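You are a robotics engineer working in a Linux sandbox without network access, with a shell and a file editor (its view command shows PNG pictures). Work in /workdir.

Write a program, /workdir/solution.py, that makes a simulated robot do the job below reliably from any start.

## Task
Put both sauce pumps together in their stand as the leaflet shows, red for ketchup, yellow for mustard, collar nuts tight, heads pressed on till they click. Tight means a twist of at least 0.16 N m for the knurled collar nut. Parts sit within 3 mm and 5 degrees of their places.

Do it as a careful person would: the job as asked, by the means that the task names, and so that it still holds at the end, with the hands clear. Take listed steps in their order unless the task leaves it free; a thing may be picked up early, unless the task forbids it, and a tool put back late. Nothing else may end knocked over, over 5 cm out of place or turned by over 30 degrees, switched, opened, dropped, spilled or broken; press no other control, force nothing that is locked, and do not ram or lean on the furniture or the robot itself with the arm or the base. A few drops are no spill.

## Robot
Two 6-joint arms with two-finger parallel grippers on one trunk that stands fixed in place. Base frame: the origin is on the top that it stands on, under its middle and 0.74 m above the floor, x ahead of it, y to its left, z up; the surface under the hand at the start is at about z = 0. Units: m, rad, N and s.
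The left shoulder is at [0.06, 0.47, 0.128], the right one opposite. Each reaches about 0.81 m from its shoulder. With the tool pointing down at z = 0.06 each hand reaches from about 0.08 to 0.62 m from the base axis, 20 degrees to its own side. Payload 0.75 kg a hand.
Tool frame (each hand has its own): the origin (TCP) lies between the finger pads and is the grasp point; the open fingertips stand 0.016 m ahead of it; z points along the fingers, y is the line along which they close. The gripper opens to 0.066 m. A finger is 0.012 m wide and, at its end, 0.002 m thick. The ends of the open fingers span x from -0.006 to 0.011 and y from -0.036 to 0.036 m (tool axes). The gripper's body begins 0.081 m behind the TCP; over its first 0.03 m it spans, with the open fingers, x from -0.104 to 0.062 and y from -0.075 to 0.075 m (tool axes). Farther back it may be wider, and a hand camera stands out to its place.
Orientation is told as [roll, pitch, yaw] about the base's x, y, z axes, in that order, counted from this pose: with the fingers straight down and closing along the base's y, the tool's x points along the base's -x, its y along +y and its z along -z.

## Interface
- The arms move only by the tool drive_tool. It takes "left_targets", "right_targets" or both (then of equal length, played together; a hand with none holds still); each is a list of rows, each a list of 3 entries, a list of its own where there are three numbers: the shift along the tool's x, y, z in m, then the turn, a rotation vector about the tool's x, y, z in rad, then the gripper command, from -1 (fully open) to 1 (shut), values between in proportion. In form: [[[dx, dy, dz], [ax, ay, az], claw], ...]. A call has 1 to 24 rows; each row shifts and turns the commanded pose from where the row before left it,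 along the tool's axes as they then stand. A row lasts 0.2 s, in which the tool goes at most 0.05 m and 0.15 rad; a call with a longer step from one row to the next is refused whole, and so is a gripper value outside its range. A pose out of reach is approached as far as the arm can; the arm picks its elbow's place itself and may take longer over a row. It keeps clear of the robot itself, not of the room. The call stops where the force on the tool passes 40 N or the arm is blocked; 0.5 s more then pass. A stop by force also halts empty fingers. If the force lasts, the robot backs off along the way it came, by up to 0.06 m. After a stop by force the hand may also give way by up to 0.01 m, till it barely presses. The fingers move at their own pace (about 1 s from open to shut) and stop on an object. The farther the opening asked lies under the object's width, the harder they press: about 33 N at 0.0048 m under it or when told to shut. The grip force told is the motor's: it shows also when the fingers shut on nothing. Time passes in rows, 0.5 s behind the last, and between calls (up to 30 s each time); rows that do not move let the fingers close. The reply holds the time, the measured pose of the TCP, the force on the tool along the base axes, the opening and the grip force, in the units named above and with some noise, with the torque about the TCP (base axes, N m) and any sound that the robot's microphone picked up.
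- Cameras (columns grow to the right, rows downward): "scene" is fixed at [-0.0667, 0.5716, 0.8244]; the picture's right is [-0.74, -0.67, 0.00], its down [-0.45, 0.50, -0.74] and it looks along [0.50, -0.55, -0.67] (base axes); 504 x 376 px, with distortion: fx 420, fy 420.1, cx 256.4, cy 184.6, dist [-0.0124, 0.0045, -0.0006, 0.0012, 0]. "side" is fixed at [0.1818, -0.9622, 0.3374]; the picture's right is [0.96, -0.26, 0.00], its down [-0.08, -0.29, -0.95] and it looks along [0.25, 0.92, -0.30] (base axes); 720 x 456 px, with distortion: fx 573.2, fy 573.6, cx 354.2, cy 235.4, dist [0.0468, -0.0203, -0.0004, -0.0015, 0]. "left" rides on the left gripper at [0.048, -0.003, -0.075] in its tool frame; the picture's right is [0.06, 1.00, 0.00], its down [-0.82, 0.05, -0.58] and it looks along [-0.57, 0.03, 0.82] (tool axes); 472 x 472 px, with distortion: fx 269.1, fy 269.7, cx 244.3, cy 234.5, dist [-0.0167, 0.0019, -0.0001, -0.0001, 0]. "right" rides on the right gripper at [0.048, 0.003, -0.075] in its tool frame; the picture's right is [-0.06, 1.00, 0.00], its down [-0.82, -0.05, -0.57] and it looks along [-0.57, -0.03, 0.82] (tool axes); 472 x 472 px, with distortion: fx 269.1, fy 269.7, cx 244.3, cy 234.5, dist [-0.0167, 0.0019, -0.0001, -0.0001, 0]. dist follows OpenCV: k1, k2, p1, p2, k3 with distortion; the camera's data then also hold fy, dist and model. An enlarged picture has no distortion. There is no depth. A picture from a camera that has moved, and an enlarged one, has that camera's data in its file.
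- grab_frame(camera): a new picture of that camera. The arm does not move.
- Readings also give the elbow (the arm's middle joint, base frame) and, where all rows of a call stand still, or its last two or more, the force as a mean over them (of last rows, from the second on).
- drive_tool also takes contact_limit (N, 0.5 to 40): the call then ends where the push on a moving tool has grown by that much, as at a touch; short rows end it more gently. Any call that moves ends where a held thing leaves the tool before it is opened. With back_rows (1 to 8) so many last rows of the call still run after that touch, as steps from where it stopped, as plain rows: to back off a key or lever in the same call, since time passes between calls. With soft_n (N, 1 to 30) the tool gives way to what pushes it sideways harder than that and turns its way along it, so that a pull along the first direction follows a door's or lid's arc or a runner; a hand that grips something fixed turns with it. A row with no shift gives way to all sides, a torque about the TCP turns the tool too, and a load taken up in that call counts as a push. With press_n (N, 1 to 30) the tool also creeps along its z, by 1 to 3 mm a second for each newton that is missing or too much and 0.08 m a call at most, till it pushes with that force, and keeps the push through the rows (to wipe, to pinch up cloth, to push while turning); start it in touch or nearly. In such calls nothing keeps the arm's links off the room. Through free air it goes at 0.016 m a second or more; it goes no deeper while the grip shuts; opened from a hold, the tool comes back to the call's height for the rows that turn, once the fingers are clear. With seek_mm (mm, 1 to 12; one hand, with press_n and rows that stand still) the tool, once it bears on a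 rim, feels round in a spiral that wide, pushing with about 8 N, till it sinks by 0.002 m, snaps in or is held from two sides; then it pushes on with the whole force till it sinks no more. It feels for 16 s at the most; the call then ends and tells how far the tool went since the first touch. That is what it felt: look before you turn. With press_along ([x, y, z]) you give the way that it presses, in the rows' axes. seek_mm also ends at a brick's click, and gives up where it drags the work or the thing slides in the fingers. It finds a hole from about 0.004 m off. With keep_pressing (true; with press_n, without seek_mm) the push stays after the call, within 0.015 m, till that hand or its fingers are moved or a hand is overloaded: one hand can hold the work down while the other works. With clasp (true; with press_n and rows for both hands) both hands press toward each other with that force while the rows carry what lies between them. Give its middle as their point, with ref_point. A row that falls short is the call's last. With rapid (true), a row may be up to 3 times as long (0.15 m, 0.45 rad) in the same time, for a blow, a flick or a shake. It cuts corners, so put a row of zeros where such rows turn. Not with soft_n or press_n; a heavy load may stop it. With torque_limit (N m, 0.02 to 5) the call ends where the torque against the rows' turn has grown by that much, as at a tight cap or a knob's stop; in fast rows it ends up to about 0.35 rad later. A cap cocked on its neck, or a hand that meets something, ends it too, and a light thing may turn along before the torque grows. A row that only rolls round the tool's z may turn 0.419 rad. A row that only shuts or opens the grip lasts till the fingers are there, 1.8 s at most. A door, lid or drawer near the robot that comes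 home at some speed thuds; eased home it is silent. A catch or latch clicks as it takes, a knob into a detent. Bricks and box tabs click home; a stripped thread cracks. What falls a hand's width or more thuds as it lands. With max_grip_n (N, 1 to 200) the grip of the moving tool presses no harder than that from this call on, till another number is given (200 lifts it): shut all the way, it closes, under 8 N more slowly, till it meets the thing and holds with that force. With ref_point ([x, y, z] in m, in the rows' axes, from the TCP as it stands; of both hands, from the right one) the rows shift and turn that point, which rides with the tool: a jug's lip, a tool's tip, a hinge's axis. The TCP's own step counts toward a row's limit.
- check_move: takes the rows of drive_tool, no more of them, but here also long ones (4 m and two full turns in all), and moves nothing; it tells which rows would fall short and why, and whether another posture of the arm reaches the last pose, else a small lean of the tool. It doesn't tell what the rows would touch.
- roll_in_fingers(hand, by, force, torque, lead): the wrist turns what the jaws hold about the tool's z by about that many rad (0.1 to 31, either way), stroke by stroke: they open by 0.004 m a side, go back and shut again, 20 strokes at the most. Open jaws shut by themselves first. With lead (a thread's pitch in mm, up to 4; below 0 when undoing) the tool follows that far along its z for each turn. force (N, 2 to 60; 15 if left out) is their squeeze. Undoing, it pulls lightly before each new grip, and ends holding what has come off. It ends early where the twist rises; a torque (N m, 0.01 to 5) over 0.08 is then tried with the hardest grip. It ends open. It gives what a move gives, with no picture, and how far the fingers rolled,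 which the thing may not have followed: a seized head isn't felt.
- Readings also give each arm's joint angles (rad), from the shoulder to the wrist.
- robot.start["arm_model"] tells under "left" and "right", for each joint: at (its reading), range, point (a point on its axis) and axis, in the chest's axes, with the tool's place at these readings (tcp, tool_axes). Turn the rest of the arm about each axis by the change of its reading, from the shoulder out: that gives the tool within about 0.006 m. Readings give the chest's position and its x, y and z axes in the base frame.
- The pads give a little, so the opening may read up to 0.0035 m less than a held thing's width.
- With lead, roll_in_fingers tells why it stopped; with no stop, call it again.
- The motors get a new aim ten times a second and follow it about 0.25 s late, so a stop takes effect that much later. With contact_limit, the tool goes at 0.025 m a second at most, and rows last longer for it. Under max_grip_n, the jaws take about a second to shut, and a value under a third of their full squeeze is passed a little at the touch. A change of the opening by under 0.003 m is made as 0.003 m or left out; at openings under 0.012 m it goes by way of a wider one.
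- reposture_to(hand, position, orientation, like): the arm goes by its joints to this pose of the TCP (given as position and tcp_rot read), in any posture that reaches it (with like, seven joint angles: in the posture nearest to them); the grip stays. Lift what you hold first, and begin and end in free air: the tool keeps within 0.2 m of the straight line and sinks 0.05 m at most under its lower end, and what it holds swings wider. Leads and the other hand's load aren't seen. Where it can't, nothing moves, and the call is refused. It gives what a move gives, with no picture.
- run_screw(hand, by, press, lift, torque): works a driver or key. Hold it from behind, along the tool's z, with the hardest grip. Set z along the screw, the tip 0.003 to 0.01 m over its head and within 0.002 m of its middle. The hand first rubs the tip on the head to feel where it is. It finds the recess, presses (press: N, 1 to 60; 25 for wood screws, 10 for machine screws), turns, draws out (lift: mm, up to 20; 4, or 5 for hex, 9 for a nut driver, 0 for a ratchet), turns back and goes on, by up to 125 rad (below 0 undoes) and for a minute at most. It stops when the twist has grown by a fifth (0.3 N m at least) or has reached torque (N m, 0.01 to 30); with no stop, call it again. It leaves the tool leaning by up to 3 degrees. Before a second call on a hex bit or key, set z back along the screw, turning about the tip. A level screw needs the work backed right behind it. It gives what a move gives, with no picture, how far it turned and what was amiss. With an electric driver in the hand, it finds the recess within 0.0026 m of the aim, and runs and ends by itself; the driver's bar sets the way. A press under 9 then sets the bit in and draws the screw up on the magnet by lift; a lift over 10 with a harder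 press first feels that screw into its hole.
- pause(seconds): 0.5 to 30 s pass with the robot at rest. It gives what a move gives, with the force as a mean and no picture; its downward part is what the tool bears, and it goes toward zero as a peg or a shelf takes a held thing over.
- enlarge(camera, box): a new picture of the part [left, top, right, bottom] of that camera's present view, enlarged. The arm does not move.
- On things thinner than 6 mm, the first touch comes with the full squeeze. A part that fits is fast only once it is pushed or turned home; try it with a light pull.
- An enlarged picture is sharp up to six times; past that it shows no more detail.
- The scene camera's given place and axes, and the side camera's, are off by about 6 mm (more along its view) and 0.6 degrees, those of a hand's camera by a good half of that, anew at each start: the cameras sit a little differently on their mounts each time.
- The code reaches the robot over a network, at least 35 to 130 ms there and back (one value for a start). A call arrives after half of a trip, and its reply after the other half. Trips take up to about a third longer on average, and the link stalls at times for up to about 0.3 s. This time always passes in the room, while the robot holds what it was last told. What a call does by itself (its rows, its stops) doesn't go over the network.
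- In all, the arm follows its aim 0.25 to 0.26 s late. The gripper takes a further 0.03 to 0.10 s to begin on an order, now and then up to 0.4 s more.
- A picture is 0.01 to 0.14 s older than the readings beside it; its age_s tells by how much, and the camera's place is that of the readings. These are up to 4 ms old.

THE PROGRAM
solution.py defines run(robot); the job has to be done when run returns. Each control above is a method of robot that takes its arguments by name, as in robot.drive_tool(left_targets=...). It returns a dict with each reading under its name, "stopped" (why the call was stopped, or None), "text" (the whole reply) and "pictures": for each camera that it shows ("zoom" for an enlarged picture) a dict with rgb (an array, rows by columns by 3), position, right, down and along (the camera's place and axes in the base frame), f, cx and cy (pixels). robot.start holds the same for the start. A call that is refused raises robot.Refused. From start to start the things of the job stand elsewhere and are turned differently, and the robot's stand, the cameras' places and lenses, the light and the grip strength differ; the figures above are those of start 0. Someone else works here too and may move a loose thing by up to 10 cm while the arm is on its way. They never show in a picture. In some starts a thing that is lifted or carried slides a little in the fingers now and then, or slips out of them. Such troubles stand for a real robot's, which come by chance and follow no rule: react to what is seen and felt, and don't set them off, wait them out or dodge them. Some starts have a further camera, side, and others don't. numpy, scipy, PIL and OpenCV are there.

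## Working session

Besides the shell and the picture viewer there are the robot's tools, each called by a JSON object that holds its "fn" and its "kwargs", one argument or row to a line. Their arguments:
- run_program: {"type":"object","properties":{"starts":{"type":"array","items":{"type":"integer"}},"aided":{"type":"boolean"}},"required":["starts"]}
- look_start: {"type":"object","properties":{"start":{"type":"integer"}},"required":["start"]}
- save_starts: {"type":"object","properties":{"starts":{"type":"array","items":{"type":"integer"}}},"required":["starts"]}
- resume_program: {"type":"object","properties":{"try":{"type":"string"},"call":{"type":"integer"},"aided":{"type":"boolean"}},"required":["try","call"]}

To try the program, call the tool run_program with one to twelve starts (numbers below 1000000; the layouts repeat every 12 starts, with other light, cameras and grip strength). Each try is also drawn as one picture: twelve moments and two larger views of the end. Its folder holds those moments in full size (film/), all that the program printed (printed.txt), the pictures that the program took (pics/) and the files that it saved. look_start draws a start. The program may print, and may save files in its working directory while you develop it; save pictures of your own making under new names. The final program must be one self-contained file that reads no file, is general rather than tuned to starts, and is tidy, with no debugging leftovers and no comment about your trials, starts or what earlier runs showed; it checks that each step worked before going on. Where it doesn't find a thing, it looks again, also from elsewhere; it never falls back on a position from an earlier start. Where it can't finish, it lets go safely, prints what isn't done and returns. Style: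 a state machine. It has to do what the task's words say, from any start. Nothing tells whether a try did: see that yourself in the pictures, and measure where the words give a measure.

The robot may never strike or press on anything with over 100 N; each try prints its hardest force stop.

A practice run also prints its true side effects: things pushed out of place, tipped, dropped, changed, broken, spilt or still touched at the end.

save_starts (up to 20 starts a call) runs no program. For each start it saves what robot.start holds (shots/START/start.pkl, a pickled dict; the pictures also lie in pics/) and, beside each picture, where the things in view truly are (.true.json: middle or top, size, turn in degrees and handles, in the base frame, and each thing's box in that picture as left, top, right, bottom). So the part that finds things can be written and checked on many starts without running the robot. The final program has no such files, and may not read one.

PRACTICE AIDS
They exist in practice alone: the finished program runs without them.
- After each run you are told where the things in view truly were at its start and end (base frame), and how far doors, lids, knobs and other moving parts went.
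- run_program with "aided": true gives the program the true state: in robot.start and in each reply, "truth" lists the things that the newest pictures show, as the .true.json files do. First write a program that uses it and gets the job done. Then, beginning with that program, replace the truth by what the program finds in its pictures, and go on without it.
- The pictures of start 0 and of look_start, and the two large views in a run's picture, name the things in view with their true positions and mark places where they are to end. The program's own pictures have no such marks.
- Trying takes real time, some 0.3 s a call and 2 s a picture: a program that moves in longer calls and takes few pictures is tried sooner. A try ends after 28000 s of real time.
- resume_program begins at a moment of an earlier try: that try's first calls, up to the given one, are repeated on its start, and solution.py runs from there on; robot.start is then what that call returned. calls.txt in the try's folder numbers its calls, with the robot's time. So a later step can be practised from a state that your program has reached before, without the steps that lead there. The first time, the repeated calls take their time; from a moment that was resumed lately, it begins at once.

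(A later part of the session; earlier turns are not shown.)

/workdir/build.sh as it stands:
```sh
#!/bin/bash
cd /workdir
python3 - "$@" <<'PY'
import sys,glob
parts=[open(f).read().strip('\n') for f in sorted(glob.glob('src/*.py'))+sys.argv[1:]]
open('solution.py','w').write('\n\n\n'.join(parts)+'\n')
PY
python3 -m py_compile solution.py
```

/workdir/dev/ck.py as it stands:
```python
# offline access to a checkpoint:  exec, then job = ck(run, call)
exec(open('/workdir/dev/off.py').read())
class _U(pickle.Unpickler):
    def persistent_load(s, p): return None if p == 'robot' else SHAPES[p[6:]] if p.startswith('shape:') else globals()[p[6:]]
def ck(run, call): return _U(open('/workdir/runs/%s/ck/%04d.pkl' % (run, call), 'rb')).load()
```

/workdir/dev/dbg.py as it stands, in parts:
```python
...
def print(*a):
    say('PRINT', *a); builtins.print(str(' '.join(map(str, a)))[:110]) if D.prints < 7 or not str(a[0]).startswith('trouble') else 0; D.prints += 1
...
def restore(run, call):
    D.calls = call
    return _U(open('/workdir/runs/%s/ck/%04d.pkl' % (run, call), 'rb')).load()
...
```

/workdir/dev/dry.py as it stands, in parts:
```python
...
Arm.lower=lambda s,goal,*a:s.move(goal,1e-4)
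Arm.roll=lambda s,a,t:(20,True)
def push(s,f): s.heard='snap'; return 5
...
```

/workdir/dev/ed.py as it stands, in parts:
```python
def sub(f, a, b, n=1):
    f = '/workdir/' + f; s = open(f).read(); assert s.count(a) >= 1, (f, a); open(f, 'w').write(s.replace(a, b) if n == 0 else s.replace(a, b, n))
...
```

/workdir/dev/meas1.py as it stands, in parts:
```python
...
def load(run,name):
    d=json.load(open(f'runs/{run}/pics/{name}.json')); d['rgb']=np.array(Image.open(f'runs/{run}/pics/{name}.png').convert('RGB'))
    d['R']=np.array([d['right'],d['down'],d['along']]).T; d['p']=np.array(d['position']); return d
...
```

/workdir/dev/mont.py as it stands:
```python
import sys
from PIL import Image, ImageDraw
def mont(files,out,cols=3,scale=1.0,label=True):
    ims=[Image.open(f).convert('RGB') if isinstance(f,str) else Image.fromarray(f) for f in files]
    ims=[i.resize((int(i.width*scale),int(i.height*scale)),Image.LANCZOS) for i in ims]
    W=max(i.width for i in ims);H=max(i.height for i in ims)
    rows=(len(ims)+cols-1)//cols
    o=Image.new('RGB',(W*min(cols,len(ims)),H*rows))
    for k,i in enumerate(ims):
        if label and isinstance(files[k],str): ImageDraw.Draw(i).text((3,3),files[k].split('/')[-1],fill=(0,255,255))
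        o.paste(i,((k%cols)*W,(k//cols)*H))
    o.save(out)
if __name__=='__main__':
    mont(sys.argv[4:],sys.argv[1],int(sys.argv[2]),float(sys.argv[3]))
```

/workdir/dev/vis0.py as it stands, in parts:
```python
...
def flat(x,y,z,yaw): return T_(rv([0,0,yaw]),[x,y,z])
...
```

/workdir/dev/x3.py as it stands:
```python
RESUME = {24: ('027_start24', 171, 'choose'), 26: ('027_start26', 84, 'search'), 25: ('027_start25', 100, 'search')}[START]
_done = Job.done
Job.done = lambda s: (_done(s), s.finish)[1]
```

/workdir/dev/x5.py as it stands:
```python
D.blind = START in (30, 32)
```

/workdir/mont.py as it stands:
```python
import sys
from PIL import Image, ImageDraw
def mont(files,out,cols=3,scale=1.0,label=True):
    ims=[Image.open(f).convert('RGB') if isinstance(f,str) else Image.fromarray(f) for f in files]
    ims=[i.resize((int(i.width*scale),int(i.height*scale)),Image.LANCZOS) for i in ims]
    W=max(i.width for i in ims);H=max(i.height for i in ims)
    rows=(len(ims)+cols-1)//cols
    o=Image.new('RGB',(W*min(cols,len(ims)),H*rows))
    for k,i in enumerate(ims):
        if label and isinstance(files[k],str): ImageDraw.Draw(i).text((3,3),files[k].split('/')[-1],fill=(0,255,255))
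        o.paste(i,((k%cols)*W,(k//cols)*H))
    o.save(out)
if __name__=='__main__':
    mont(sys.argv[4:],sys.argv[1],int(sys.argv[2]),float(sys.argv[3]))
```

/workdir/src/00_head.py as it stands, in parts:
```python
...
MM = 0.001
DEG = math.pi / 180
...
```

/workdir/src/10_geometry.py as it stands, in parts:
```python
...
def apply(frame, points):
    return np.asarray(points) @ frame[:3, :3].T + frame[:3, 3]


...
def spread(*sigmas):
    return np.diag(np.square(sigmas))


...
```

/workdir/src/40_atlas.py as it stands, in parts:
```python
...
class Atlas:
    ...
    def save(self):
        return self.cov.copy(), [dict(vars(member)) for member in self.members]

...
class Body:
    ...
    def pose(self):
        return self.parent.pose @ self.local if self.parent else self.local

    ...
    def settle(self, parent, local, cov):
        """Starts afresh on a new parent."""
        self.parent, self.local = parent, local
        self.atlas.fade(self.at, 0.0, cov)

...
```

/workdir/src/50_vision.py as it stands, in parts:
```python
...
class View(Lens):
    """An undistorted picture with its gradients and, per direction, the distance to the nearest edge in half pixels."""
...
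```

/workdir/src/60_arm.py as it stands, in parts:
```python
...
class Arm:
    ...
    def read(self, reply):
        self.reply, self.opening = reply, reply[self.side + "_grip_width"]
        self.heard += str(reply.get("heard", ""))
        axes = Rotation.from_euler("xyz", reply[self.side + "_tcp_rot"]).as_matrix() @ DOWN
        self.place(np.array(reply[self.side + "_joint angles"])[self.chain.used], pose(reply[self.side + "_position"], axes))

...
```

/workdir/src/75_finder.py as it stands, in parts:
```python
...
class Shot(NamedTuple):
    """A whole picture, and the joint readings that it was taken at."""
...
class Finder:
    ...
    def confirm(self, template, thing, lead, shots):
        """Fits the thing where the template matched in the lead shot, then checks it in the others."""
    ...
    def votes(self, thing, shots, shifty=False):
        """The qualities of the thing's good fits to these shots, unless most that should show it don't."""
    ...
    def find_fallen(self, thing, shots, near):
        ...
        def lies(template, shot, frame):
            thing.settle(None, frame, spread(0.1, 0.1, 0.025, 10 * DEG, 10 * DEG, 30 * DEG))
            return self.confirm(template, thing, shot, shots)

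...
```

```bash
cd /workdir && ls dev/lay*.pkl | tr '\n' ' '; (timeout 500 python3 dev/dry.py 8,11 | grep -v witn) ; ls runs/033_start26/ck | head -4; sed -n 60,179p src/50_vision.py
```

```text
dev/lay0.pkl dev/lay1.pkl dev/lay10.pkl dev/lay11.pkl dev/lay2.pkl dev/lay3.pkl dev/lay4.pkl dev/lay5.pkl dev/lay6.pkl dev/lay7.pkl dev/lay8.pkl dev/lay9.pkl 0084.pkl
0106.pkl
0129.pkl
0132.pkl
        self.gradients = [np.clip(g * scale, -32000, 32000).astype(np.int16) for g in (gx, gy)]
        edges = cv2.Canny(*self.gradients, 100, 180, L2gradient=True) > 0
        turn = np.arctan2(2 * xy, xx - yy) / 2 * BINS / math.pi
        blanks = [(~edges | (abs(wrap(turn - k, BINS)) > 0.95)).astype(np.uint8) for k in range(BINS)]
        self.distance = np.array([cv2.convertScaleAbs(cv2.distanceTransform(blank, cv2.DIST_L2, 3), alpha=2) for blank in blanks])
        red, green, blue = smooth.transpose(2, 0, 1) + 4
        table = np.median(smooth[:self.size[1] // 3].sum(2))
        self.colours = {"red": (red > 1.6 * green) & (red > 1.6 * blue),
                        "yellow": (green > 1.9 * blue) & (red > green) & (red < 1.6 * green),
                        "green": (green > 1.25 * red) & (green > 1.1 * blue),
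                        "dark": smooth.sum(2) < 0.75 * table}

    def pixels(self, spots):
        return tuple(np.clip(np.rint(spots[..., i]).astype(np.intp), 0, self.size[i] - 1) for i in (1, 0))

    def nearness(self, spots, bins, reach):
        """1 on an edge of the right direction, falling to 0 beyond reach pixels."""
        y, x = self.pixels(spots)
        return np.exp(-0.5 * np.square(np.minimum(self.distance[bins, y, x].astype(np.float32) / (2 * reach), 9)))

    def crossings(self, spots, normals, reach):
        """How far along each normal the likeliest edge lies, and how clear it is (0 to 1)."""
        offsets = np.arange(-reach - 0.5, reach + 0.6, 0.5)
        places = (spots[:, None] + offsets[:, None] * normals[:, None]).astype(np.float32)
        gx, gy = (cv2.remap(g, places, None, cv2.INTER_LINEAR) / self.FAINT for g in self.gradients)
        nx, ny = normals[:, None, :1], normals[:, None, 1:]
        profile = np.linalg.norm(gx * nx + gy * ny, axis=2) - np.linalg.norm(gx * ny - gy * nx, axis=2)
        middle = profile[:, 1:-1]
        peaks = (middle >= profile[:, :-2]) & (middle > profile[:, 2:]) & (middle > 1)
        merit = peaks * np.sqrt(np.clip(middle, 0, 8)) * np.exp(-0.5 * (offsets[1:-1] / (0.6 * reach)) ** 2)
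        rows, best = np.arange(len(spots)), merit.argmax(1) + 1
        before, peak, after = (profile[rows, best + k] for k in (-1, 0, 1))
        found = merit.max(1) > 0
        offset = offsets[best] + 0.25 * (before - after) / np.minimum(before - 2 * peak + after, -1e-9)
        return np.where(found, offset, 0), found * np.clip(peak / 2.5, 0, 1)


class Camera(Body):
    """A camera on an arm's hand, or in the room."""

    ON_HAND = spread(3.5 * MM, 3.5 * MM, 5.5 * MM, 0.5 * DEG, 0.5 * DEG, 0.5 * DEG)
    IN_ROOM = loose(8 * MM, 0.6 * DEG)

    def __init__(self, robot, atlas, name, arm=None):
        picture = robot.start["pictures"][name]
        self.robot, self.name, self.lens, self.mount = robot, name, Lens(picture), picture_pose(picture)
        if arm:
            self.mount = inv(arm.chain.forward(arm.joints)) @ self.mount
        super().__init__(atlas, arm, self.mount, self.ON_HAND if arm else self.IN_ROOM)

    def view(self, box=None):
        """A new view of this part of its picture."""
        box = [0, 0, *self.lens.size] if box is None else box
        picture = self.robot.enlarge(camera=self.name, box=[int(edge) for edge in box])["pictures"]["zoom"]
        if self.parent:
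            self.parent.place(self.parent.joints, picture_pose(picture) @ inv(self.mount))
        return View(picture, self)


class Fit:
    """The step, likely under cov, that lays a thing's visible edges best onto a view's edges."""

    SCATTER = 1.2
    FLOOR = spread(0.1 * MM, 0.1 * MM, 0.2 * MM, 0.15 * DEG, 0.15 * DEG, 0.1 * DEG)
    SIZE_ERROR = 0.15 * MM

    def __init__(self, view, frame, cov, points, tangents):
        self.view, self.frame, self.points, self.tangents = view, frame, points, tangents
        farther = np.r_[apply(frame, points.mean(0)), 0, 0, 0] * self.SIZE_ERROR / norm(points.std(0))
        floor = self.FLOOR + np.outer(farther, farther) + sliding(0.3 * frame[2, 3] / view.focal, 0)
        self.cov = cov + floor
        self.prior = np.linalg.inv(self.cov)
        _, self.quality, self.step, information, pull = max(map(self.refine, self.search()), key=lambda fit: fit[0])
        soften = np.linalg.inv(np.eye(6) + information @ floor)
        self.information, self.pull = soften @ information, soften @ pull
        self.surprise = math.sqrt(self.step @ self.prior @ self.step)

    def search(self):
        """A few different good steps, found by annealing a cloud of guesses."""
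        thin = slice(None, None, 1 + len(self.points) // 160)
        spots, normals, slopes = self.view.trace(self.frame, self.points[thin], self.tangents[thin])
        across, bins = np.einsum("ni,nij->nj", normals, slopes), direction_bin(normals)
        stiffness = across.T @ across / len(across)
        self.blur = math.sqrt(np.trace(stiffness @ self.cov))
        reach = max(1.5, 0.4 * self.blur)
        random = np.random.default_rng(0)
        guesses = random.standard_normal((2000 if reach > 3 else 500, 6)) @ np.linalg.cholesky(self.cov).T * 1.3
        guesses[0] = 0
        while True:
            moved = spots + (guesses @ slopes.reshape(-1, 6).T).reshape(len(guesses), -1, 2)
            merit = self.view.nearness(moved, bins, reach).mean(1) - 0.004 * ((guesses @ self.prior) * guesses).sum(1)
            ranked = guesses[np.argsort(-merit)[:300]]
            last, reach = reach < 1.3, max(1.2, 0.7 * reach)
            kept = self.distinct(ranked, stiffness, 1.5 if last else 0.7 * reach, 3 if last else 24)
            if last:
                return kept
            jitter = np.linalg.cholesky(np.linalg.inv(2 * self.prior + 3 * stiffness / reach ** 2))
            guesses = np.r_[kept, np.repeat(kept, 30, 0) + random.standard_normal((30 * len(kept), 6)) @ jitter.T]

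    @staticmethod
    def distinct(ranked, stiffness, apart, count):
        kept = []
        while len(ranked) and len(kept) < count:
            kept.append(ranked[0])
            gaps = ranked - ranked[0]
            ranked = ranked[((gaps @ stiffness) * gaps).sum(1) > apart ** 2]
        return np.array(kept)

    def refine(self, step):
        """Robust least squares from this step: merit, quality, step, information and pull."""
        for reach in (4, 3, 3, 2, 2, 2):
            spots, normals, slopes = self.view.trace(nudge(self.frame, step), self.points, self.tangents)
            across = np.einsum("ni,nij->nj", normals, slopes)
            offsets, clear = self.view.crossings(spots, normals, reach)
            weights = clear / (1 + (offsets / (0.4 * reach)) ** 2) / self.SCATTER ** 2
            information = across.T @ (across * weights[:, None])
            pull = across.T @ (weights * (offsets + across @ step))
            step = np.linalg.solve(information + self.prior, pull)
        quality = float(np.mean(np.minimum(2 * clear, 1) * np.exp(-0.5 * (offsets / 1.2) ** 2)))
        return quality - 0.004 * step @ self.prior @ step, quality, step, information, pullTraceback (most recent call last):
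  File "/workdir/dev/dry.py", line 42, in <module>
    job=Job(Ideal(n)); job.run(job.survey); print(n,'cpu %.0f rows %d'%(time.process_time()-t0,Ideal.rows),' '.join(OUT),flush=True)
                       ~~~~~~~^^^^^^^^^^^^
  File "<string>", line 1799, in run
  File "<string>", line 1812, in survey
  File "<string>", line 1726, in look_round
  File "<string>", line 962, in unbend
AttributeError: 'Ideal' object has no attribute 'reposture_to'
```

```bash
cd /workdir && sed -i 's/^Arm.roll=lambda/Arm.unbend=lambda s,q:(s.stand_at(q),setattr(s,"command",q))\nArm.roll=lambda/' dev/dry.py && (timeout 500 python3 dev/dry.py 8 | grep -v witn > /tmp/d8.txt &) ; cat > dev/m1.py <<'E'
exec(open('/workdir/dev/ck.py').read())
sys.path.insert(0,'/workdir/dev'); from pic import pic
run='033_start26'
job=ck(run,106); cell=job.cell; jar=job.part
moves={c:r for c,k,a,r in pickle.load(open(f'/workdir/runs/{run}/moves.pkl','rb'))}
shots=[]
for c in range(86,107,2):
    arm=cell.arms[c>102]; p=load(pic(run,c)); r=moves[c-1]
    arm.read(r); shots.append(Shot(arm,arm.joints,View(p,arm.camera)))
mont('/tmp/m.png',5,0.7,[pic(run,c) for c in range(86,107,2)]) if 0 else print(' '.join(pic(run,c) for c in range(86,107,2)),file=open('/tmp/fs','w'))
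f=cell.finder; base=jar.pose; mid=apply(base,Z*40*MM)
for k in range(4):
    saved=cell.atlas.save()
    jar.settle(None,pose(mid)@flat(yaw=k*math.pi/2)@pose(-mid)@base,spread(3*MM,3*MM,1*MM,1*DEG,1*DEG,2*DEG))
    v=f.votes(jar,shots); v2=f.votes(jar,shots)
    print(k,'mouth',jar.pose[:3,2],np.array(v)*100,round(sum(v),2),np.array(v2)*100,round(sum(v2),2))
    cell.atlas.restore(saved)
E
python3 dev/m1.py; sleep 60; cat /tmp/d8.txt
```

```text
Traceback (most recent call last):
  File "/workdir/dev/m1.py", line 8, in <module>
    arm=cell.arms[c>102]; p=load(pic(run,c)); r=moves[c-1]
                                 ~~~^^^^^^^
  File "/workdir/dev/pic.py", line 5, in pic
    return fs[calls.index(int(call))-len(calls)]
              ~~~~~~~~~~~^^^^^^^^^^^
ValueError: 102 is not in list
```

```bash
cd /workdir && sed -i 's/range(86,107,2)/[86,88,90,92,94,96,98,100,104,106]/g' dev/m1.py && python3 dev/m1.py; python3 mont.py /tmp/m.png 5 0.7 $(cat /tmp/fs); cat /tmp/d8.txt
```

```text
0 mouth [ 0.9 -0.3 -0. ] [83.4 85.8 68.6 73.2 94.3 92.6 94.  90.9 69.7 94.3] 8.47 [83.2 85.6 68.6 73.8 94.3 92.5 94.1 92.  69.1 94.3] 8.47
1 mouth [ 0.3  0.9 -0.1] [68.  61.6 59.7 51.  65.6 79.4 60.5 90.3 85.1] 6.21 [62.6 60.3 59.6 67.3 51.3 80.2 61.4 91.  85. ] 6.19
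2 mouth [-0.9  0.3  0. ] [79.3 82.2 84.5 93.9 92.4 85.1 75.6 89.9 93.9 91.9] 8.69 [79.6 82.5 84.7 94.  92.1 86.5 77.  90.6 93.8 93.8] 8.75
3 mouth [-0.3 -0.9  0. ] [53.8 54.7 62.5 66.4 52.1 64.9 86.1 92.7] 5.33 [51.7 54.7 63.1 66.9 51.4 65.6 92.5 91.9] 5.38
both pumps are put together
8 cpu 62 rows 1533 rjar:R10 yjar:R0 rlid:R0 ylid:R0 rbar:L40 ybar:R0 rbal:L20 ybal:R0 rspr:L40 yspr:R0 rpis:R40 ypis:R0 rnut:R30 (R0) ynut:R0 (R0) rhea:R40 yhea:R0
```

View /tmp/m.png

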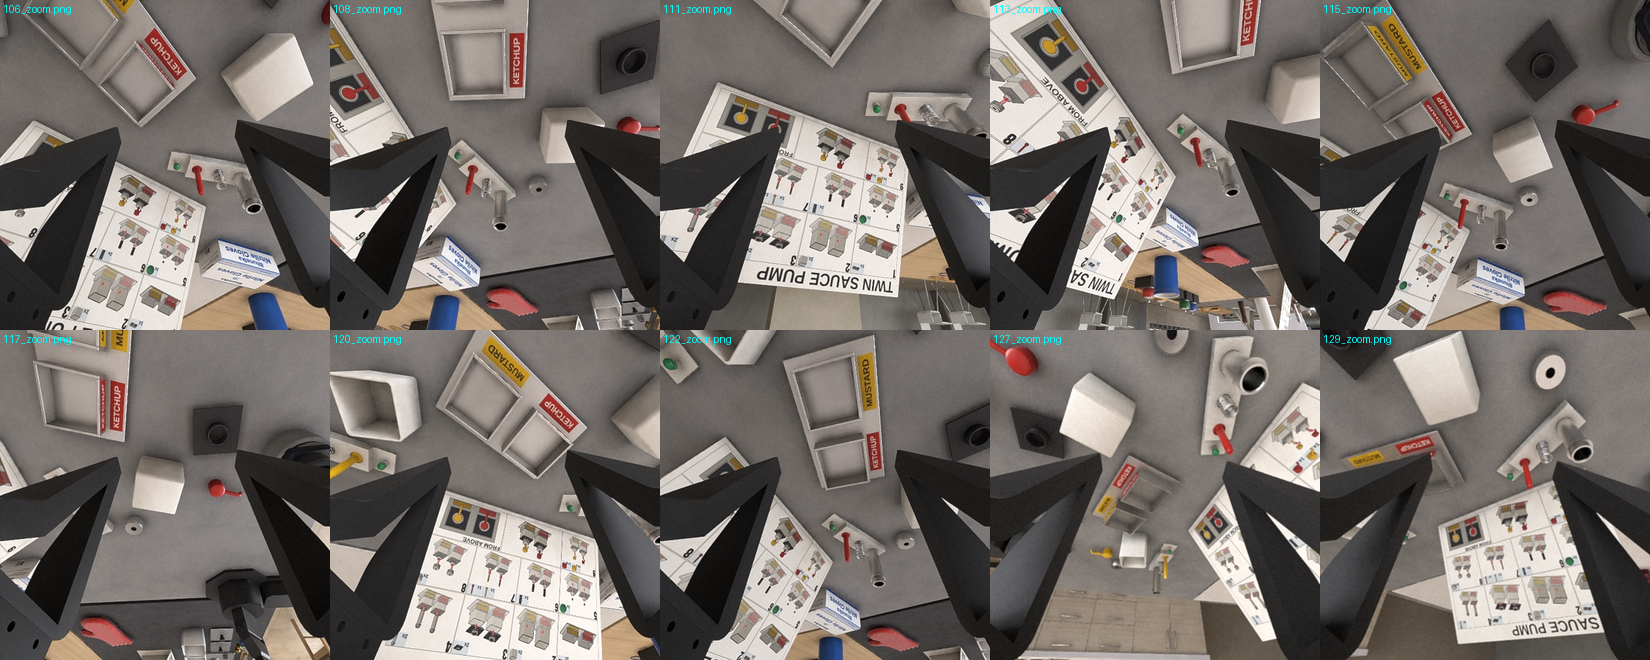

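```bash
cd /workdir && python3 - <<'E'
exec(open('dev/ed.py').read())
sub(F,'''10 * DEG, 10 * DEG, 30 * DEG))
            return self.confirm(template, thing, shot, shots)''','''10 * DEG, 10 * DEG, 30 * DEG))
            return self.confirm(template, thing, shot, shots) and (thing.kind != "jar" or self.find_mouth(thing, shots))''')
open('/workdir/'+F,'a').write('''
    def find_mouth(self, jar, shots):
        """A fallen jar looks much the same from four sides: takes the way round that fits best."""
        def turned(yaw):
            self.atlas.restore(found)
            jar.settle(None, flat(*middle, yaw) @ pose(-middle) @ jar.pose, spread(3 * MM, 3 * MM, 1 * MM, 1 * DEG, 1 * DEG, 2 * DEG))
            return sum(self.votes(jar, shots)), self.atlas.save()

        found, middle = self.atlas.save(), apply(jar.pose, Z * 40 * MM)
        merit, best = max(map(turned, np.arange(4) * 90 * DEG), key=first)
        self.atlas.restore(best)
        return merit > 1.3
''')
E
./build.sh dev/dbg.py dev/x3.py; tail -22 src/75_finder.py | head -12
```

```text
        """Looks for a part that may also lean, lie on its side or lie on other things; the first two shots lead."""
        def lies(template, shot, frame):
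            thing.settle(None, frame, spread(0.1, 0.1, 0.025, 10 * DEG, 10 * DEG, 30 * DEG))
            return self.confirm(template, thing, shot, shots) and (thing.kind != "jar" or self.find_mouth(thing, shots))

        sides = circle(8)[:max(8 // thing.shape.turns, 1)]
        tilts = [0 * Z] + [side * angle * DEG for side in sides for angle in (20, 40, 65, 90) if thing.kind != "ball"]
        twins = [other for other in self.others(thing) if other.kind in (thing.kind, "leaflet")]
        guesses = self.guesses([Template(thing, tilt, height) for tilt in tilts for height in (0, 0.04, 0.085)], shots[:2], near, twins)
        return any(self.attempt(thing, shots, lambda: lies(*guess[1:])) for guess in guesses[:30])

    def find_mouth(self, jar, shots):
```

{"fn": "resume_program", "kwargs": {
  "try": "027_start26",
  "call": 84,
  "aided": true
}}

```text
start 26: the program ran to its end; ended at 310 s after 102 calls; force stops 0; side effects: none; picture: runs/035_start26/film.png
truly, at the start (base frame, m): pump stand middle [0.329, -0.189, 0.021], turned -109.0 degrees; sauce jar middle [0.325, 0.005, 0.04], turned -97.0 degrees; jar lid middle [0.139, -0.062, 0.014], turned -93.0 degrees; pump barrel middle [0.418, 0.129, 0.057], turned -72.0 degrees; valve ball middle [0.462, -0.004, 0.022], turned -72.0 degrees; pump spring middle [0.434, 0.081, 0.033], turned -72.0 degrees; red piston middle [0.448, 0.038, 0.049], turned -72.0 degrees; sauce jar middle [0.369, -0.379, 0.04], turned -78.0 degrees; jar lid middle [0.156, -0.292, 0.014], turned -75.0 degrees; pump barrel middle [0.481, -0.534, 0.057], turned -93.0 degrees; valve ball middle [0.489, -0.394, 0.022], turned -93.0 degrees; pump spring middle [0.484, -0.484, 0.033], turned -93.0 degrees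; yellow piston middle [0.486, -0.438, 0.049], turned -93.0 degrees; knurled collar nut middle [0.33, 0.138, 0.013], turned -78.0 degrees; red pump head middle [0.116, 0.062, 0.012], turned -112.0 degrees; knurled collar nut middle [0.329, -0.554, 0.013], turned -111.0 degrees
truly, at the end (base frame, m): pump stand middle [0.329, -0.189, 0.021], turned -109.0 degrees; sauce jar middle [0.357, -0.14, 0.049], turned 71.0 degrees; jar lid middle [0.139, -0.062, 0.014], turned -93.0 degrees; pump barrel middle [0.418, 0.129, 0.057], turned -72.0 degrees; valve ball middle [0.462, -0.004, 0.022], turned -72.0 degrees; pump spring middle [0.434, 0.081, 0.033], turned -72.0 degrees; red piston middle [0.448, 0.038, 0.049], turned -72.0 degrees; sauce jar middle [0.369, -0.379, 0.04], turned -78.0 degrees; jar lid middle [0.156, -0.292, 0.014], turned -75.0 degrees; pump barrel middle [0.481, -0.534, 0.057], turned -93.0 degrees; valve ball middle [0.489, -0.394, 0.022], turned -93.0 degrees; pump spring middle [0.484, -0.484, 0.033], turned -93.0 degrees; yellow piston middle [0.486, -0.438, 0.049], turned -93.0 degrees; knurled collar nut middle [0.33, 0.138, 0.013], turned -78.0 degrees; red pump head middle [0.116, 0.062, 0.012], turned -112.0 degrees; knurled collar nut middle [0.329, -0.554, 0.013], turned -111.0 degrees
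not done: set in yellow jar, set in red lid, set in yellow lid, set in red barrel, set in yellow barrel, set i
```

```bash
cd /workdir && echo 'D.blind = START in (37, 39)' > dev/x5.py && ./build.sh dev/dbg.py dev/x5.py && mkdir -p bak/src_036 && cp src/*.py bak/src_036/ && cp solution.py bak/sol_036.py; df -h /workdir | tail -1; du -sh runs/034_start21
```

```text
/dev/vda        252G  3.8G   78G   5% /
224M	runs/034_start21
```

{"fn": "run_program", "kwargs": {
  "starts": [35,36,37,38,39,40],
  "aided": true
}}

```text
start 35: the program ran to its end; ended at 1100 s after 974 calls; force stops 0; side effects: none; picture: runs/036_start35/film.png
truly, at the start (base frame, m): pump stand middle [0.347, -0.139, 0.021], turned -87.0 degrees; sauce jar middle [0.482, -0.051, 0.04], turned -88.0 degrees; jar lid middle [0.24, 0.043, 0.014], turned -99.0 degrees; pump barrel middle [0.477, 0.198, 0.057], turned -92.0 degrees; valve ball middle [0.473, 0.058, 0.022], turned -92.0 degrees; pump spring middle [0.475, 0.148, 0.033], turned -92.0 degrees; red piston middle [0.474, 0.102, 0.049], turned -92.0 degrees; sauce jar middle [0.402, -0.315, 0.04], turned -81.0 degrees; jar lid middle [0.135, -0.294, 0.014], turned -71.0 degrees; pump barrel middle [0.492, -0.352, 0.057], turned -96.0 degrees; valve ball middle [0.506, -0.212, 0.022], turned -96.0 degrees; pump spring middle [0.497, -0.302, 0.033], turned -96.0 degrees; yellow piston middle [0.501, -0.256, 0.049], turned -96.0 degrees; knurled collar nut middle [0.397, 0.124, 0.013], turned -102.0 degrees; red pump head middle [0.172, 0.137, 0.012], turned -104.0 degrees; knurled collar nut middle [0.368, -0.466, 0.013], turned -96.0 degrees
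truly, at the end (base frame, m): pump stand middle [0.347, -0.139, 0.021], turned -87.0 degrees; sauce jar middle [0.354, -0.082, 0.049], turned -87.0 degrees; jar lid middle [0.355, -0.082, 0.096], turned -87.0 degrees; pump barrel middle [0.355, -0.083, 0.071], turned -117.0 degrees; valve ball middle [0.355, -0.083, 0.029], turned 40.0 degrees; pump spring middle [0.355, -0.082, 0.051], turned -74.0 degrees; red piston middle [0.355, -0.083, 0.123], turned -118.0 degrees; sauce jar middle [0.36, -0.195, 0.049], turned -87.0 degrees; jar lid middle [0.36, -0.195, 0.096], turned -87.0 degrees; pump barrel middle [0.36, -0.195, 0.071], turned -57.0 degrees; valve ball middle [0.36, -0.195, 0.029], turned -149.0 degrees; pump spring middle [0.36, -0.195, 0.051], turned -131.0 degrees; yellow piston middle [0.359, -0.195, 0.123], turned -87.0 degrees; knurled collar nut middle [0.392, 0.031, 0.013], turned -112.0 degrees; red pump head middle [0.172, 0.137, 0.012], turned -104.0 degrees; knurled collar nut middle [0.368, -0.466, 0.013], turned -96.0 degrees
trouble: the red pump's lid is not where it was
trouble: the left arm was stopped: stopped in row 7 (left hand): the held thing left the tool; the commanded p
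trouble: the red pump's nut is not where it was
trouble: the red pump's nut is not where it was
trouble: the red pump's nut is not where it was
trouble: the red pump's nut is not where it was
trouble: the red pump's nut is not where it was
not done: set in red nut, tighten red nut, set in yellow nut, tighten yellow nut, set in red head, press on re

start 36: the program ran to its end; ended at 1979 s after 1405 calls; force stops 0; side effects: none; picture: runs/036_start36/film.png
truly, at the start (base frame, m): pump stand middle [0.375, -0.144, 0.021], turned -85.0 degrees; sauce jar middle [0.378, 0.032, 0.04], turned -84.0 degrees; jar lid middle [0.213, 0.03, 0.014], turned -100.0 degrees; pump barrel middle [0.508, 0.196, 0.057], turned -85.0 degrees; valve ball middle [0.52, 0.056, 0.022], turned -85.0 degrees; pump spring middle [0.512, 0.146, 0.033], turned -85.0 degrees; red piston middle [0.516, 0.1, 0.049], turned -85.0 degrees; sauce jar middle [0.391, -0.323, 0.04], turned -77.0 degrees; jar lid middle [0.191, -0.341, 0.014], turned -76.0 degrees; pump barrel middle [0.502, -0.486, 0.057], turned -89.0 degrees; valve ball middle [0.498, -0.346, 0.022], turned -89.0 degrees; pump spring middle [0.501, -0.436, 0.033], turned -89.0 degrees; yellow piston middle [0.5, -0.39, 0.049], turned -89.0 degrees; knurled collar nut middle [0.366, 0.139, 0.013], turned -64.0 degrees; red pump head middle [0.2, 0.165, 0.012], turned -80.0 degrees; knurled collar nut middle [0.365, -0.489, 0.013], turned -108.0 degrees
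truly, at the end (base frame, m): pump stand middle [0.375, -0.144, 0.021], turned -85.0 degrees; sauce jar middle [0.38, -0.087, 0.049], turned -85.0 degrees; jar lid middle [0.381, -0.086, 0.096], turned -85.0 degrees; pump barrel middle [0.381, -0.086, 0.071], turned -114.0 degrees; valve ball middle [0.381, -0.086, 0.029], turned -10.0 degrees; pump spring middle [0.381, -0.087, 0.051], turned -153.0 degrees; red piston middle [0.381, -0.086, 0.123], turned -113.0 degrees; sauce jar middle [0.39, -0.199, 0.049], turned -86.0 degrees; jar lid middle [0.39, -0.199, 0.096], turned -85.0 degrees; pump barrel middle [0.391, -0.199, 0.071], turned -24.0 degrees; valve ball middle [0.391, -0.199, 0.029], turned -141.0 degrees; pump spring middle [0.392, -0.199, 0.051], turned 10.0 degrees; yellow piston middle [0.391, -0.198, 0.123], turned -55.0 degrees; knurled collar nut middle [0.381, -0.086, 0.114], turned -111.0 degrees; red pump head middle [0.359, -0.088, 0.166], turned -84.0 degrees; knurled collar nut middle [0.39, -0.199, 0.114], turned -89.0 degrees
trouble: the right arm was stopped: stopped in row 7 (right hand): the held thing left the tool; the commanded
trouble: the fingers don't get round the red pump's ball
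both pumps are put together

start 37: the program ran to its end; ended at 1703 s after 1176 calls; force stops 0; side effects: none; picture: runs/036_start37/film.png
truly, at the start (base frame, m): pump stand middle [0.403, -0.186, 0.021], turned -73.0 degrees; sauce jar middle [0.368, 0.013, 0.04], turned -92.0 degrees; jar lid middle [0.21, -0.014, 0.014], turned -93.0 degrees; pump barrel middle [0.479, 0.161, 0.057], turned -79.0 degrees; valve ball middle [0.507, 0.024, 0.022], turned -79.0 degrees; pump spring middle [0.489, 0.112, 0.033], turned -79.0 degrees; red piston middle [0.498, 0.067, 0.049], turned -79.0 degrees; sauce jar middle [0.396, -0.389, 0.04], turned -73.0 degrees; jar lid middle [0.233, -0.291, 0.014], turned -67.0 degrees; pump barrel middle [0.559, -0.531, 0.057], turned -68.0 degrees; valve ball middle [0.507, -0.401, 0.022], turned -68.0 degrees; pump spring middle [0.54, -0.485, 0.033], turned -68.0 degrees; yellow piston middle [0.523, -0.442, 0.049], turned -68.0 degrees; knurled collar nut middle [0.359, 0.106, 0.013], turned -79.0 degrees; red pump head middle [0.241, 0.131, 0.012], turned -60.0 degrees; knurled collar nut middle [0.428, -0.523, 0.013], turned -104.0 degrees
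truly, at the end (base frame, m): pump stand middle [0.403, -0.186, 0.021], turned -73.0 degrees; sauce jar middle [0.396, -0.13, 0.049], turned -73.0 degrees; jar lid middle [0.396, -0.13, 0.096], turned -162.0 degrees; pump barrel middle [0.396, -0.13, 0.071], turned -130.0 degrees; valve ball middle [0.396, -0.13, 0.029], turned -84.0 degrees; pump spring middle [0.396, -0.13, 0.051], turned -117.0 degrees; red piston middle [0.397, -0.13, 0.123], turned -103.0 degrees; sauce jar middle [0.428, -0.237, 0.049], turned -73.0 degrees; jar lid middle [0.428, -0.238, 0.096], turned -73.0 degrees; pump barrel middle [0.427, -0.237, 0.071], turned -45.0 degrees; valve ball middle [0.427, -0.237, 0.029], turned -31.0 degrees; pump spring middle [0.427, -0.238, 0.051], turned 6.0 degrees; yellow piston middle [0.427, -0.238, 0.123], turned -46.0 degrees; knurled collar nut middle [0.396, -0.13, 0.114], turned -126.0 degrees; red pump head middle [0.376, -0.137, 0.167], turned -72.0 degrees; knurled collar nut middle [0.428, -0.238, 0.114], turned -106.0 degrees
both pumps are put together

start 38: the program ran to its end; ended at 1470 s after 1138 calls; force stops 0; side effects: none; picture: runs/036_start38/film.png
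truly, at the start (base frame, m): pump stand middle [0.329, -0.189, 0.021], turned -109.0 degrees; sauce jar middle [0.325, 0.005, 0.04], turned -97.0 degrees; jar lid middle [0.139, -0.062, 0.014], turned -93.0 degrees; pump barrel middle [0.418, 0.129, 0.057], turned -72.0 degrees; valve ball middle [0.462, -0.004, 0.022], turned -72.0 degrees; pump spring middle [0.434, 0.081, 0.033], turned -72.0 degrees; red piston middle [0.448, 0.038, 0.049], turned -72.0 degrees; sauce jar middle [0.369, -0.379, 0.04], turned -78.0 degrees; jar lid middle [0.156, -0.292, 0.014], turned -75.0 degrees; pump barrel middle [0.481, -0.534, 0.057], turned -93.0 degrees; valve ball middle [0.489, -0.394, 0.022], turned -93.0 degrees; pump spring middle [0.484, -0.484, 0.033], turned -93.0 degrees; yellow piston middle [0.486, -0.438, 0.049], turned -93.0 degrees; knurled collar nut middle [0.33, 0.138, 0.013], turned -78.0 degrees; red pump head middle [0.116, 0.062, 0.012], turned -112.0 degrees; knurled collar nut middle [0.329, -0.554, 0.013], turned -111.0 degrees
truly, at the end (base frame, m): pump stand middle [0.329, -0.189, 0.021], turned -109.0 degrees; sauce jar middle [0.357, -0.14, 0.049], turned -109.0 degrees; jar lid middle [0.357, -0.14, 0.096], turned -108.0 degrees; pump barrel middle [0.357, -0.14, 0.071], turned -78.0 degrees; valve ball middle [0.357, -0.14, 0.029], turned -28.0 degrees; pump spring middle [0.356, -0.14, 0.051], turned -131.0 degrees; red piston middle [0.356, -0.14, 0.123], turned -75.0 degrees; sauce jar middle [0.321, -0.245, 0.049], turned -19.0 degrees; jar lid middle [0.321, -0.245, 0.096], turned -108.0 degrees; pump barrel middle [0.321, -0.244, 0.071], turned -51.0 degrees; valve ball middle [0.321, -0.244, 0.029], turned 179.0 degrees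; pump spring middle [0.322, -0.245, 0.051], turned 9.0 degrees; yellow piston middle [0.321, -0.245, 0.123], turned -51.0 degrees; knurled collar nut middle [0.357, -0.14, 0.114], turned -123.0 degrees; red pump head middle [0.334, -0.133, 0.166], turned -109.0 degrees; knurled collar nut middle [0.321, -0.245, 0.114], turned -95.0 degrees
trouble: the left arm can't reach there
both pumps are put together

start 39: the program ran to its end; ended at 1524 s after 1244 calls; force stops 0; side effects: none; picture: runs/036_start39/film.png
truly, at the start (base frame, m): pump stand middle [0.163, -0.008, 0.021], turned -68.0 degrees; sauce jar middle [0.12, 0.179, 0.04], turned -97.0 degrees; jar lid middle [-0.083, 0.132, 0.014], turned -108.0 degrees; pump barrel middle [0.218, 0.309, 0.057], turned -84.0 degrees; valve ball middle [0.232, 0.169, 0.022], turned -84.0 degrees; pump spring middle [0.223, 0.259, 0.033], turned -84.0 degrees; red piston middle [0.227, 0.213, 0.049], turned -84.0 degrees; sauce jar middle [0.125, -0.217, 0.04], turned -96.0 degrees; jar lid middle [-0.005, -0.213, 0.014], turned -113.0 degrees; pump barrel middle [0.241, -0.342, 0.057], turned -84.0 degrees; valve ball middle [0.226, -0.203, 0.022], turned -84.0 degrees; pump spring middle [0.236, -0.293, 0.033], turned -84.0 degrees; yellow piston middle [0.231, -0.247, 0.049], turned -84.0 degrees; knurled collar nut middle [0.12, 0.279, 0.013], turned -66.0 degrees; red pump head middle [-0.051, 0.258, 0.012], turned -58.0 degrees; knurled collar nut middle [0.153, -0.336, 0.013], turned -74.0 degrees
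truly, at the end (base frame, m): pump stand middle [0.163, -0.008, 0.021], turned -68.0 degrees; sauce jar middle [0.15, 0.048, 0.049], turned -68.0 degrees; jar lid middle [0.15, 0.048, 0.096], turned -67.0 degrees; pump barrel middle [0.15, 0.048, 0.071], turned -93.0 degrees; valve ball middle [0.15, 0.048, 0.029], turned -122.0 degrees; pump spring middle [0.15, 0.047, 0.051], turned -83.0 degrees; red piston middle [0.15, 0.048, 0.123], turned -92.0 degrees; sauce jar middle [0.192, -0.056, 0.049], turned -69.0 degrees; jar lid middle [0.193, -0.055, 0.096], turned -159.0 degrees; pump barrel middle [0.193, -0.055, 0.071], turned -43.0 degrees; valve ball middle [0.193, -0.055, 0.029], turned 60.0 degrees; pump spring middle [0.194, -0.054, 0.051], turned -123.0 degrees; yellow piston middle [0.193, -0.055, 0.123], turned -69.0 degrees; knurled collar nut middle [0.15, 0.048, 0.114], turned -111.0 degrees; red pump head middle [0.13, 0.04, 0.167], turned -69.0 degrees; knurled collar nut middle [0.193, -0.055, 0.114], turned -30.0 degrees
both pumps are put together

start 40: the program ran to its end; ended at 832 s after 757 calls; force stops 0; side effects: none; picture: runs/036_start40/film.png
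truly, at the start (base frame, m): pump stand middle [0.302, -0.199, 0.021], turned -77.0 degrees; sauce jar middle [0.343, -0.02, 0.04], turned -92.0 degrees; jar lid middle [0.213, 0.011, 0.014], turned -96.0 degrees; pump barrel middle [0.454, 0.135, 0.057], turned -80.0 degrees; valve ball middle [0.479, -0.003, 0.022], turned -80.0 degrees; pump spring middle [0.463, 0.086, 0.033], turned -80.0 degrees; red piston middle [0.471, 0.041, 0.049], turned -80.0 degrees; sauce jar middle [0.354, -0.405, 0.04], turned -115.0 degrees; jar lid middle [0.235, -0.409, 0.014], turned -92.0 degrees; pump barrel middle [0.472, -0.544, 0.057], turned -79.0 degrees; valve ball middle [0.446, -0.406, 0.022], turned -79.0 degrees; pump spring middle [0.463, -0.494, 0.033], turned -79.0 degrees; yellow piston middle [0.455, -0.449, 0.049], turned -79.0 degrees; knurled collar nut middle [0.332, 0.11, 0.013], turned -103.0 degrees; red pump head middle [0.224, 0.122, 0.012], turned -72.0 degrees; knurled collar nut middle [0.343, -0.536, 0.013], turned -111.0 degrees
truly, at the end (base frame, m): pump stand middle [0.302, -0.199, 0.021], turned -77.0 degrees; sauce jar middle [0.299, -0.143, 0.049], turned -77.0 degrees; jar lid middle [0.3, -0.143, 0.096], turned -77.0 degrees; pump barrel middle [0.3, -0.144, 0.071], turned -107.0 degrees; valve ball middle [0.479, -0.002, 0.022], turned -79.0 degrees; pump spring middle [0.463, 0.086, 0.033], turned -79.0 degrees; red piston middle [0.471, 0.041, 0.049], turned -79.0 degrees; sauce jar middle [0.324, -0.251, 0.049], turned -77.0 degrees; jar lid middle [0.325, -0.25, 0.096], turned -77.0 degrees; pump barrel middle [0.599, -0.678, 0.016], turned -3.0 degrees; valve ball middle [0.446, -0.406, 0.022], turned -80.0 degrees; pump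 spring middle [0.462, -0.494, 0.033], turned -80.0 degrees; yellow piston middle [0.454, -0.449, 0.049], turned -80.0 degrees; knurled collar nut middle [0.332, 0.11, 0.013], turned -103.0 degrees; red pump head middle [0.224, 0.122, 0.012], turned -72.0 degrees; knurled collar nut middle [0.34, -0.529, 0.013], turned -118.0 degrees
trouble: the red pump's lid catches on its way in
trouble: the red pump's lid catches on its way in
trouble: the right arm was stopped: stopped in row 5 (right hand): the held thing left the tool; the commanded
trouble: the yellow pump's barrel is not where it was
trouble: the yellow pump's barrel is not where it was
trouble: the yellow pump's barrel is not where it was
not done: set in yellow barrel, set in red ball, set in yellow ball, set in red spring, set in yellow spring,
```

```bash
cd /workdir; cat > dev/tr.sh <<'E'
#!/bin/bash
# tr.sh run before after [drop]: log round each trouble
grep -Ev " fit |${4:-XXXX}" /workdir/runs/$1/log.txt | grep -B$2 -A$3 "PRINT trouble" | sed "s/  */ /g; s/the //g; s/ pump's//g; s/ t[0-9]* real[0-9]* cpu[0-9]*//; s/STATE //; s/\[ /[/g; s/\. / /g; s/\.\]/]/g" | cut -c1-125
E
chmod +x dev/tr.sh; dev/tr.sh 036_start35 5 4 "drive|LOOK" | sed -n 8,50p; echo; dev/tr.sh 036_start36 4 7 "drive|LOOK"; echo; dev/tr.sh 036_start40 4 12 "drive|LOOK|lid" | head -30
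```

```text
search c195 red lid 
 recheck red lid 2 False [245.1 45.1 -0.1] yaw 82 lean 0 cpu 0.1
 find red lid 2 True [153 18.8 -0 ] yaw 76 lean 0 cpu 0.3
--
choose c780 
reach c780 red nut left tilt 30 az -45 -> red piston
grasp c791 red nut 
carry c794 red nut h4 inhand [-1.3 0 -1.2 0.1 0 -0.1] lean 0.3 miss [38.5 208.8 -78.4] tilt 30
 NOTE c795 ['stopped in row 7 (left hand): held thing left tool; commanded pose is now measured one']
PRINT trouble: left arm was stopped: stopped in row 7 (left hand): held thing left tool; commanded pose is now measured one
recover c795 red nut 
search c799 red nut 
 recheck red nut 2 False [420.1 94.3 0 ] yaw -80 lean 0 cpu 0.2
 find red nut 2 False [420.1 94.3 0 ] yaw -80 lean 0 cpu 0.2
 recheck red nut 10 True [398.7 37.5 0 ] yaw -87 lean 0 cpu 0.7
choose c821 
reach c821 red nut left tilt 30 az -57 -> red piston
PRINT trouble: red nut is not where it was
recover c830 red nut 
search c834 red nut 
 recheck red nut 2 False [398.7 37.5 0 ] yaw -87 lean 0 cpu 0.2
 find red nut 2 False [398.7 37.5 0 ] yaw -87 lean 0 cpu 0.3
 recheck red nut 10 True [397 31.6 0 ] yaw -83 lean 0 cpu 0.5
choose c856 
reach c856 red nut left tilt 30 az -53 -> red piston
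PRINT trouble: red nut is not where it was
recover c865 red nut 
search c869 red nut 
 recheck red nut 2 True [399 32.7 0 ] yaw -83 lean 0 cpu 0.2
choose c873 
reach c873 red nut left tilt 30 az -53 -> red piston
PRINT trouble: red nut is not where it was
recover c880 red nut 
search c884 red nut 
 recheck red nut 2 True [399.8 32.8 0 ] yaw -82 lean 0 cpu 0.1
choose c888 
reach c888 red nut left tilt 30 az -37 -> red piston
PRINT trouble: red nut is not where it was
recover c895 red nut 
search c899 red nut 
 recheck red nut 2 True [400 33.1 0.1] yaw -83 lean 0 cpu 0.2
choose c903 
reach c903 red nut left tilt 30 az -38 -> red piston

choose c395 
reach c395 yellow barrel right tilt 0 az 2 -> yellow lid
grasp c406 yellow barrel 
 NOTE c408 ['stopped in row 7 (right hand): held thing left tool; commanded pose is now measured one']
PRINT trouble: right arm was stopped: stopped in row 7 (right hand): held thing left tool; commanded pose is now measured one
recover c408 yellow barrel 
search c412 yellow barrel 
 recheck yellow barrel 2 True [501.9 -482.4 0.1] yaw 93 lean 0 cpu 0.2
choose c416 
reach c416 yellow barrel right tilt 0 az 3 -> yellow lid
grasp c425 yellow barrel 
carry c428 yellow barrel h-90 inhand [0.6 -0.9 -1.8 0.6 -0.2 0.3] lean 0.1 miss [112.5 -287.9 21.1] tilt 1
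--
 RESULT yellow barrel [-0.2 0.1 -63 ] lean 0.1
 TRUTH pump barrel [391 -198 71] yaw -25.0 tilt 0 | mine [389.5 -193.4 18.8] yaw -84.5 lean 0.1 stand [-85.0]
choose c476 
reach c476 red ball right tilt 40 az 65 -> red barrel
PRINT trouble: fingers don't get round red ball
recover c510 red ball 
choose c513 
reach c513 red ball right tilt 40 az 50 -> red barrel
grasp c534 red ball 
carry c540 red ball h9 inhand [0.8 -0 -0.1 0 0.1 0 ] lean 0.2 miss [138.7 149.3 -70.2] tilt 40
line_up c555 red ball h18 inhand [0.8 -0 -0.1 0 0 0 ] lean 0.5 miss [-0.3 -1.3 2.1] tilt 1
lower c555 red ball 

choose c593 
grasp c605 yellow barrel 
carry c608 yellow barrel h-90 inhand [0.7 0.2 -1.8 -0.1 0 0 ] lean 0.4 miss [145.9 -294.3 22.4] tilt 0
 NOTE c609 ['stopped in row 5 (right hand): held thing left tool; commanded pose is now measured one']
PRINT trouble: right arm was stopped: stopped in row 5 (right hand): held thing left tool; commanded pose is now measured one
recover c609 yellow barrel 
search c613 yellow barrel 
 recheck yellow barrel 2 False [420.4 -557.7 0 ] yaw -109 lean 0 cpu 0.1
 find yellow barrel 2 False [420.4 -557.7 0 ] yaw -109 lean 0 cpu 0.2
 recheck yellow barrel 10 False [420.4 -557.7 0 ] yaw -109 lean 0 cpu 0.7
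 find yellow barrel 10 False [420.4 -557.7 0 ] yaw -109 lean 0 cpu 1.4
 find_fallen yellow barrel 10 False [420.4 -557.7 0 ] yaw -109 lean 0 cpu 5.7
 recheck yellow barrel 22 False [420.4 -557.7 0 ] yaw -109 lean 0 cpu 0.7
 find yellow barrel 22 False [420.4 -557.7 0 ] yaw -109 lean 0 cpu 4.5
 find_fallen yellow barrel 22 False [420.4 -557.7 0 ] yaw -109 lean 0 cpu 6.0
PRINT trouble: yellow barrel is not where it was
recover c658 yellow barrel 
search c661 yellow barrel 
 recheck yellow barrel 2 False [420.4 -557.7 0 ] yaw -109 lean 0 cpu 0.1
 find yellow barrel 2 False [420.4 -557.7 0 ] yaw -109 lean 0 cpu 0.2
 recheck yellow barrel 10 False [420.4 -557.7 0 ] yaw -109 lean 0 cpu 0.5
 find yellow barrel 10 False [420.4 -557.7 0 ] yaw -109 lean 0 cpu 1.1
 find_fallen yellow barrel 10 False [420.4 -557.7 0 ] yaw -109 lean 0 cpu 5.9
 recheck yellow barrel 22 False [420.4 -557.7 0 ] yaw -109 lean 0 cpu 0.6
 find yellow barrel 22 False [420.4 -557.7 0 ] yaw -109 lean 0 cpu 4.6
 find_fallen yellow barrel 22 False [420.4 -557.7 0 ] yaw -109 lean 0 cpu 5.3
PRINT trouble: yellow barrel is not where it was
recover c706 yellow barrel 
search c709 yellow barrel 
 recheck yellow barrel 2 False [420.4 -557.7 0 ] yaw -109 lean 0 cpu 0.1
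```

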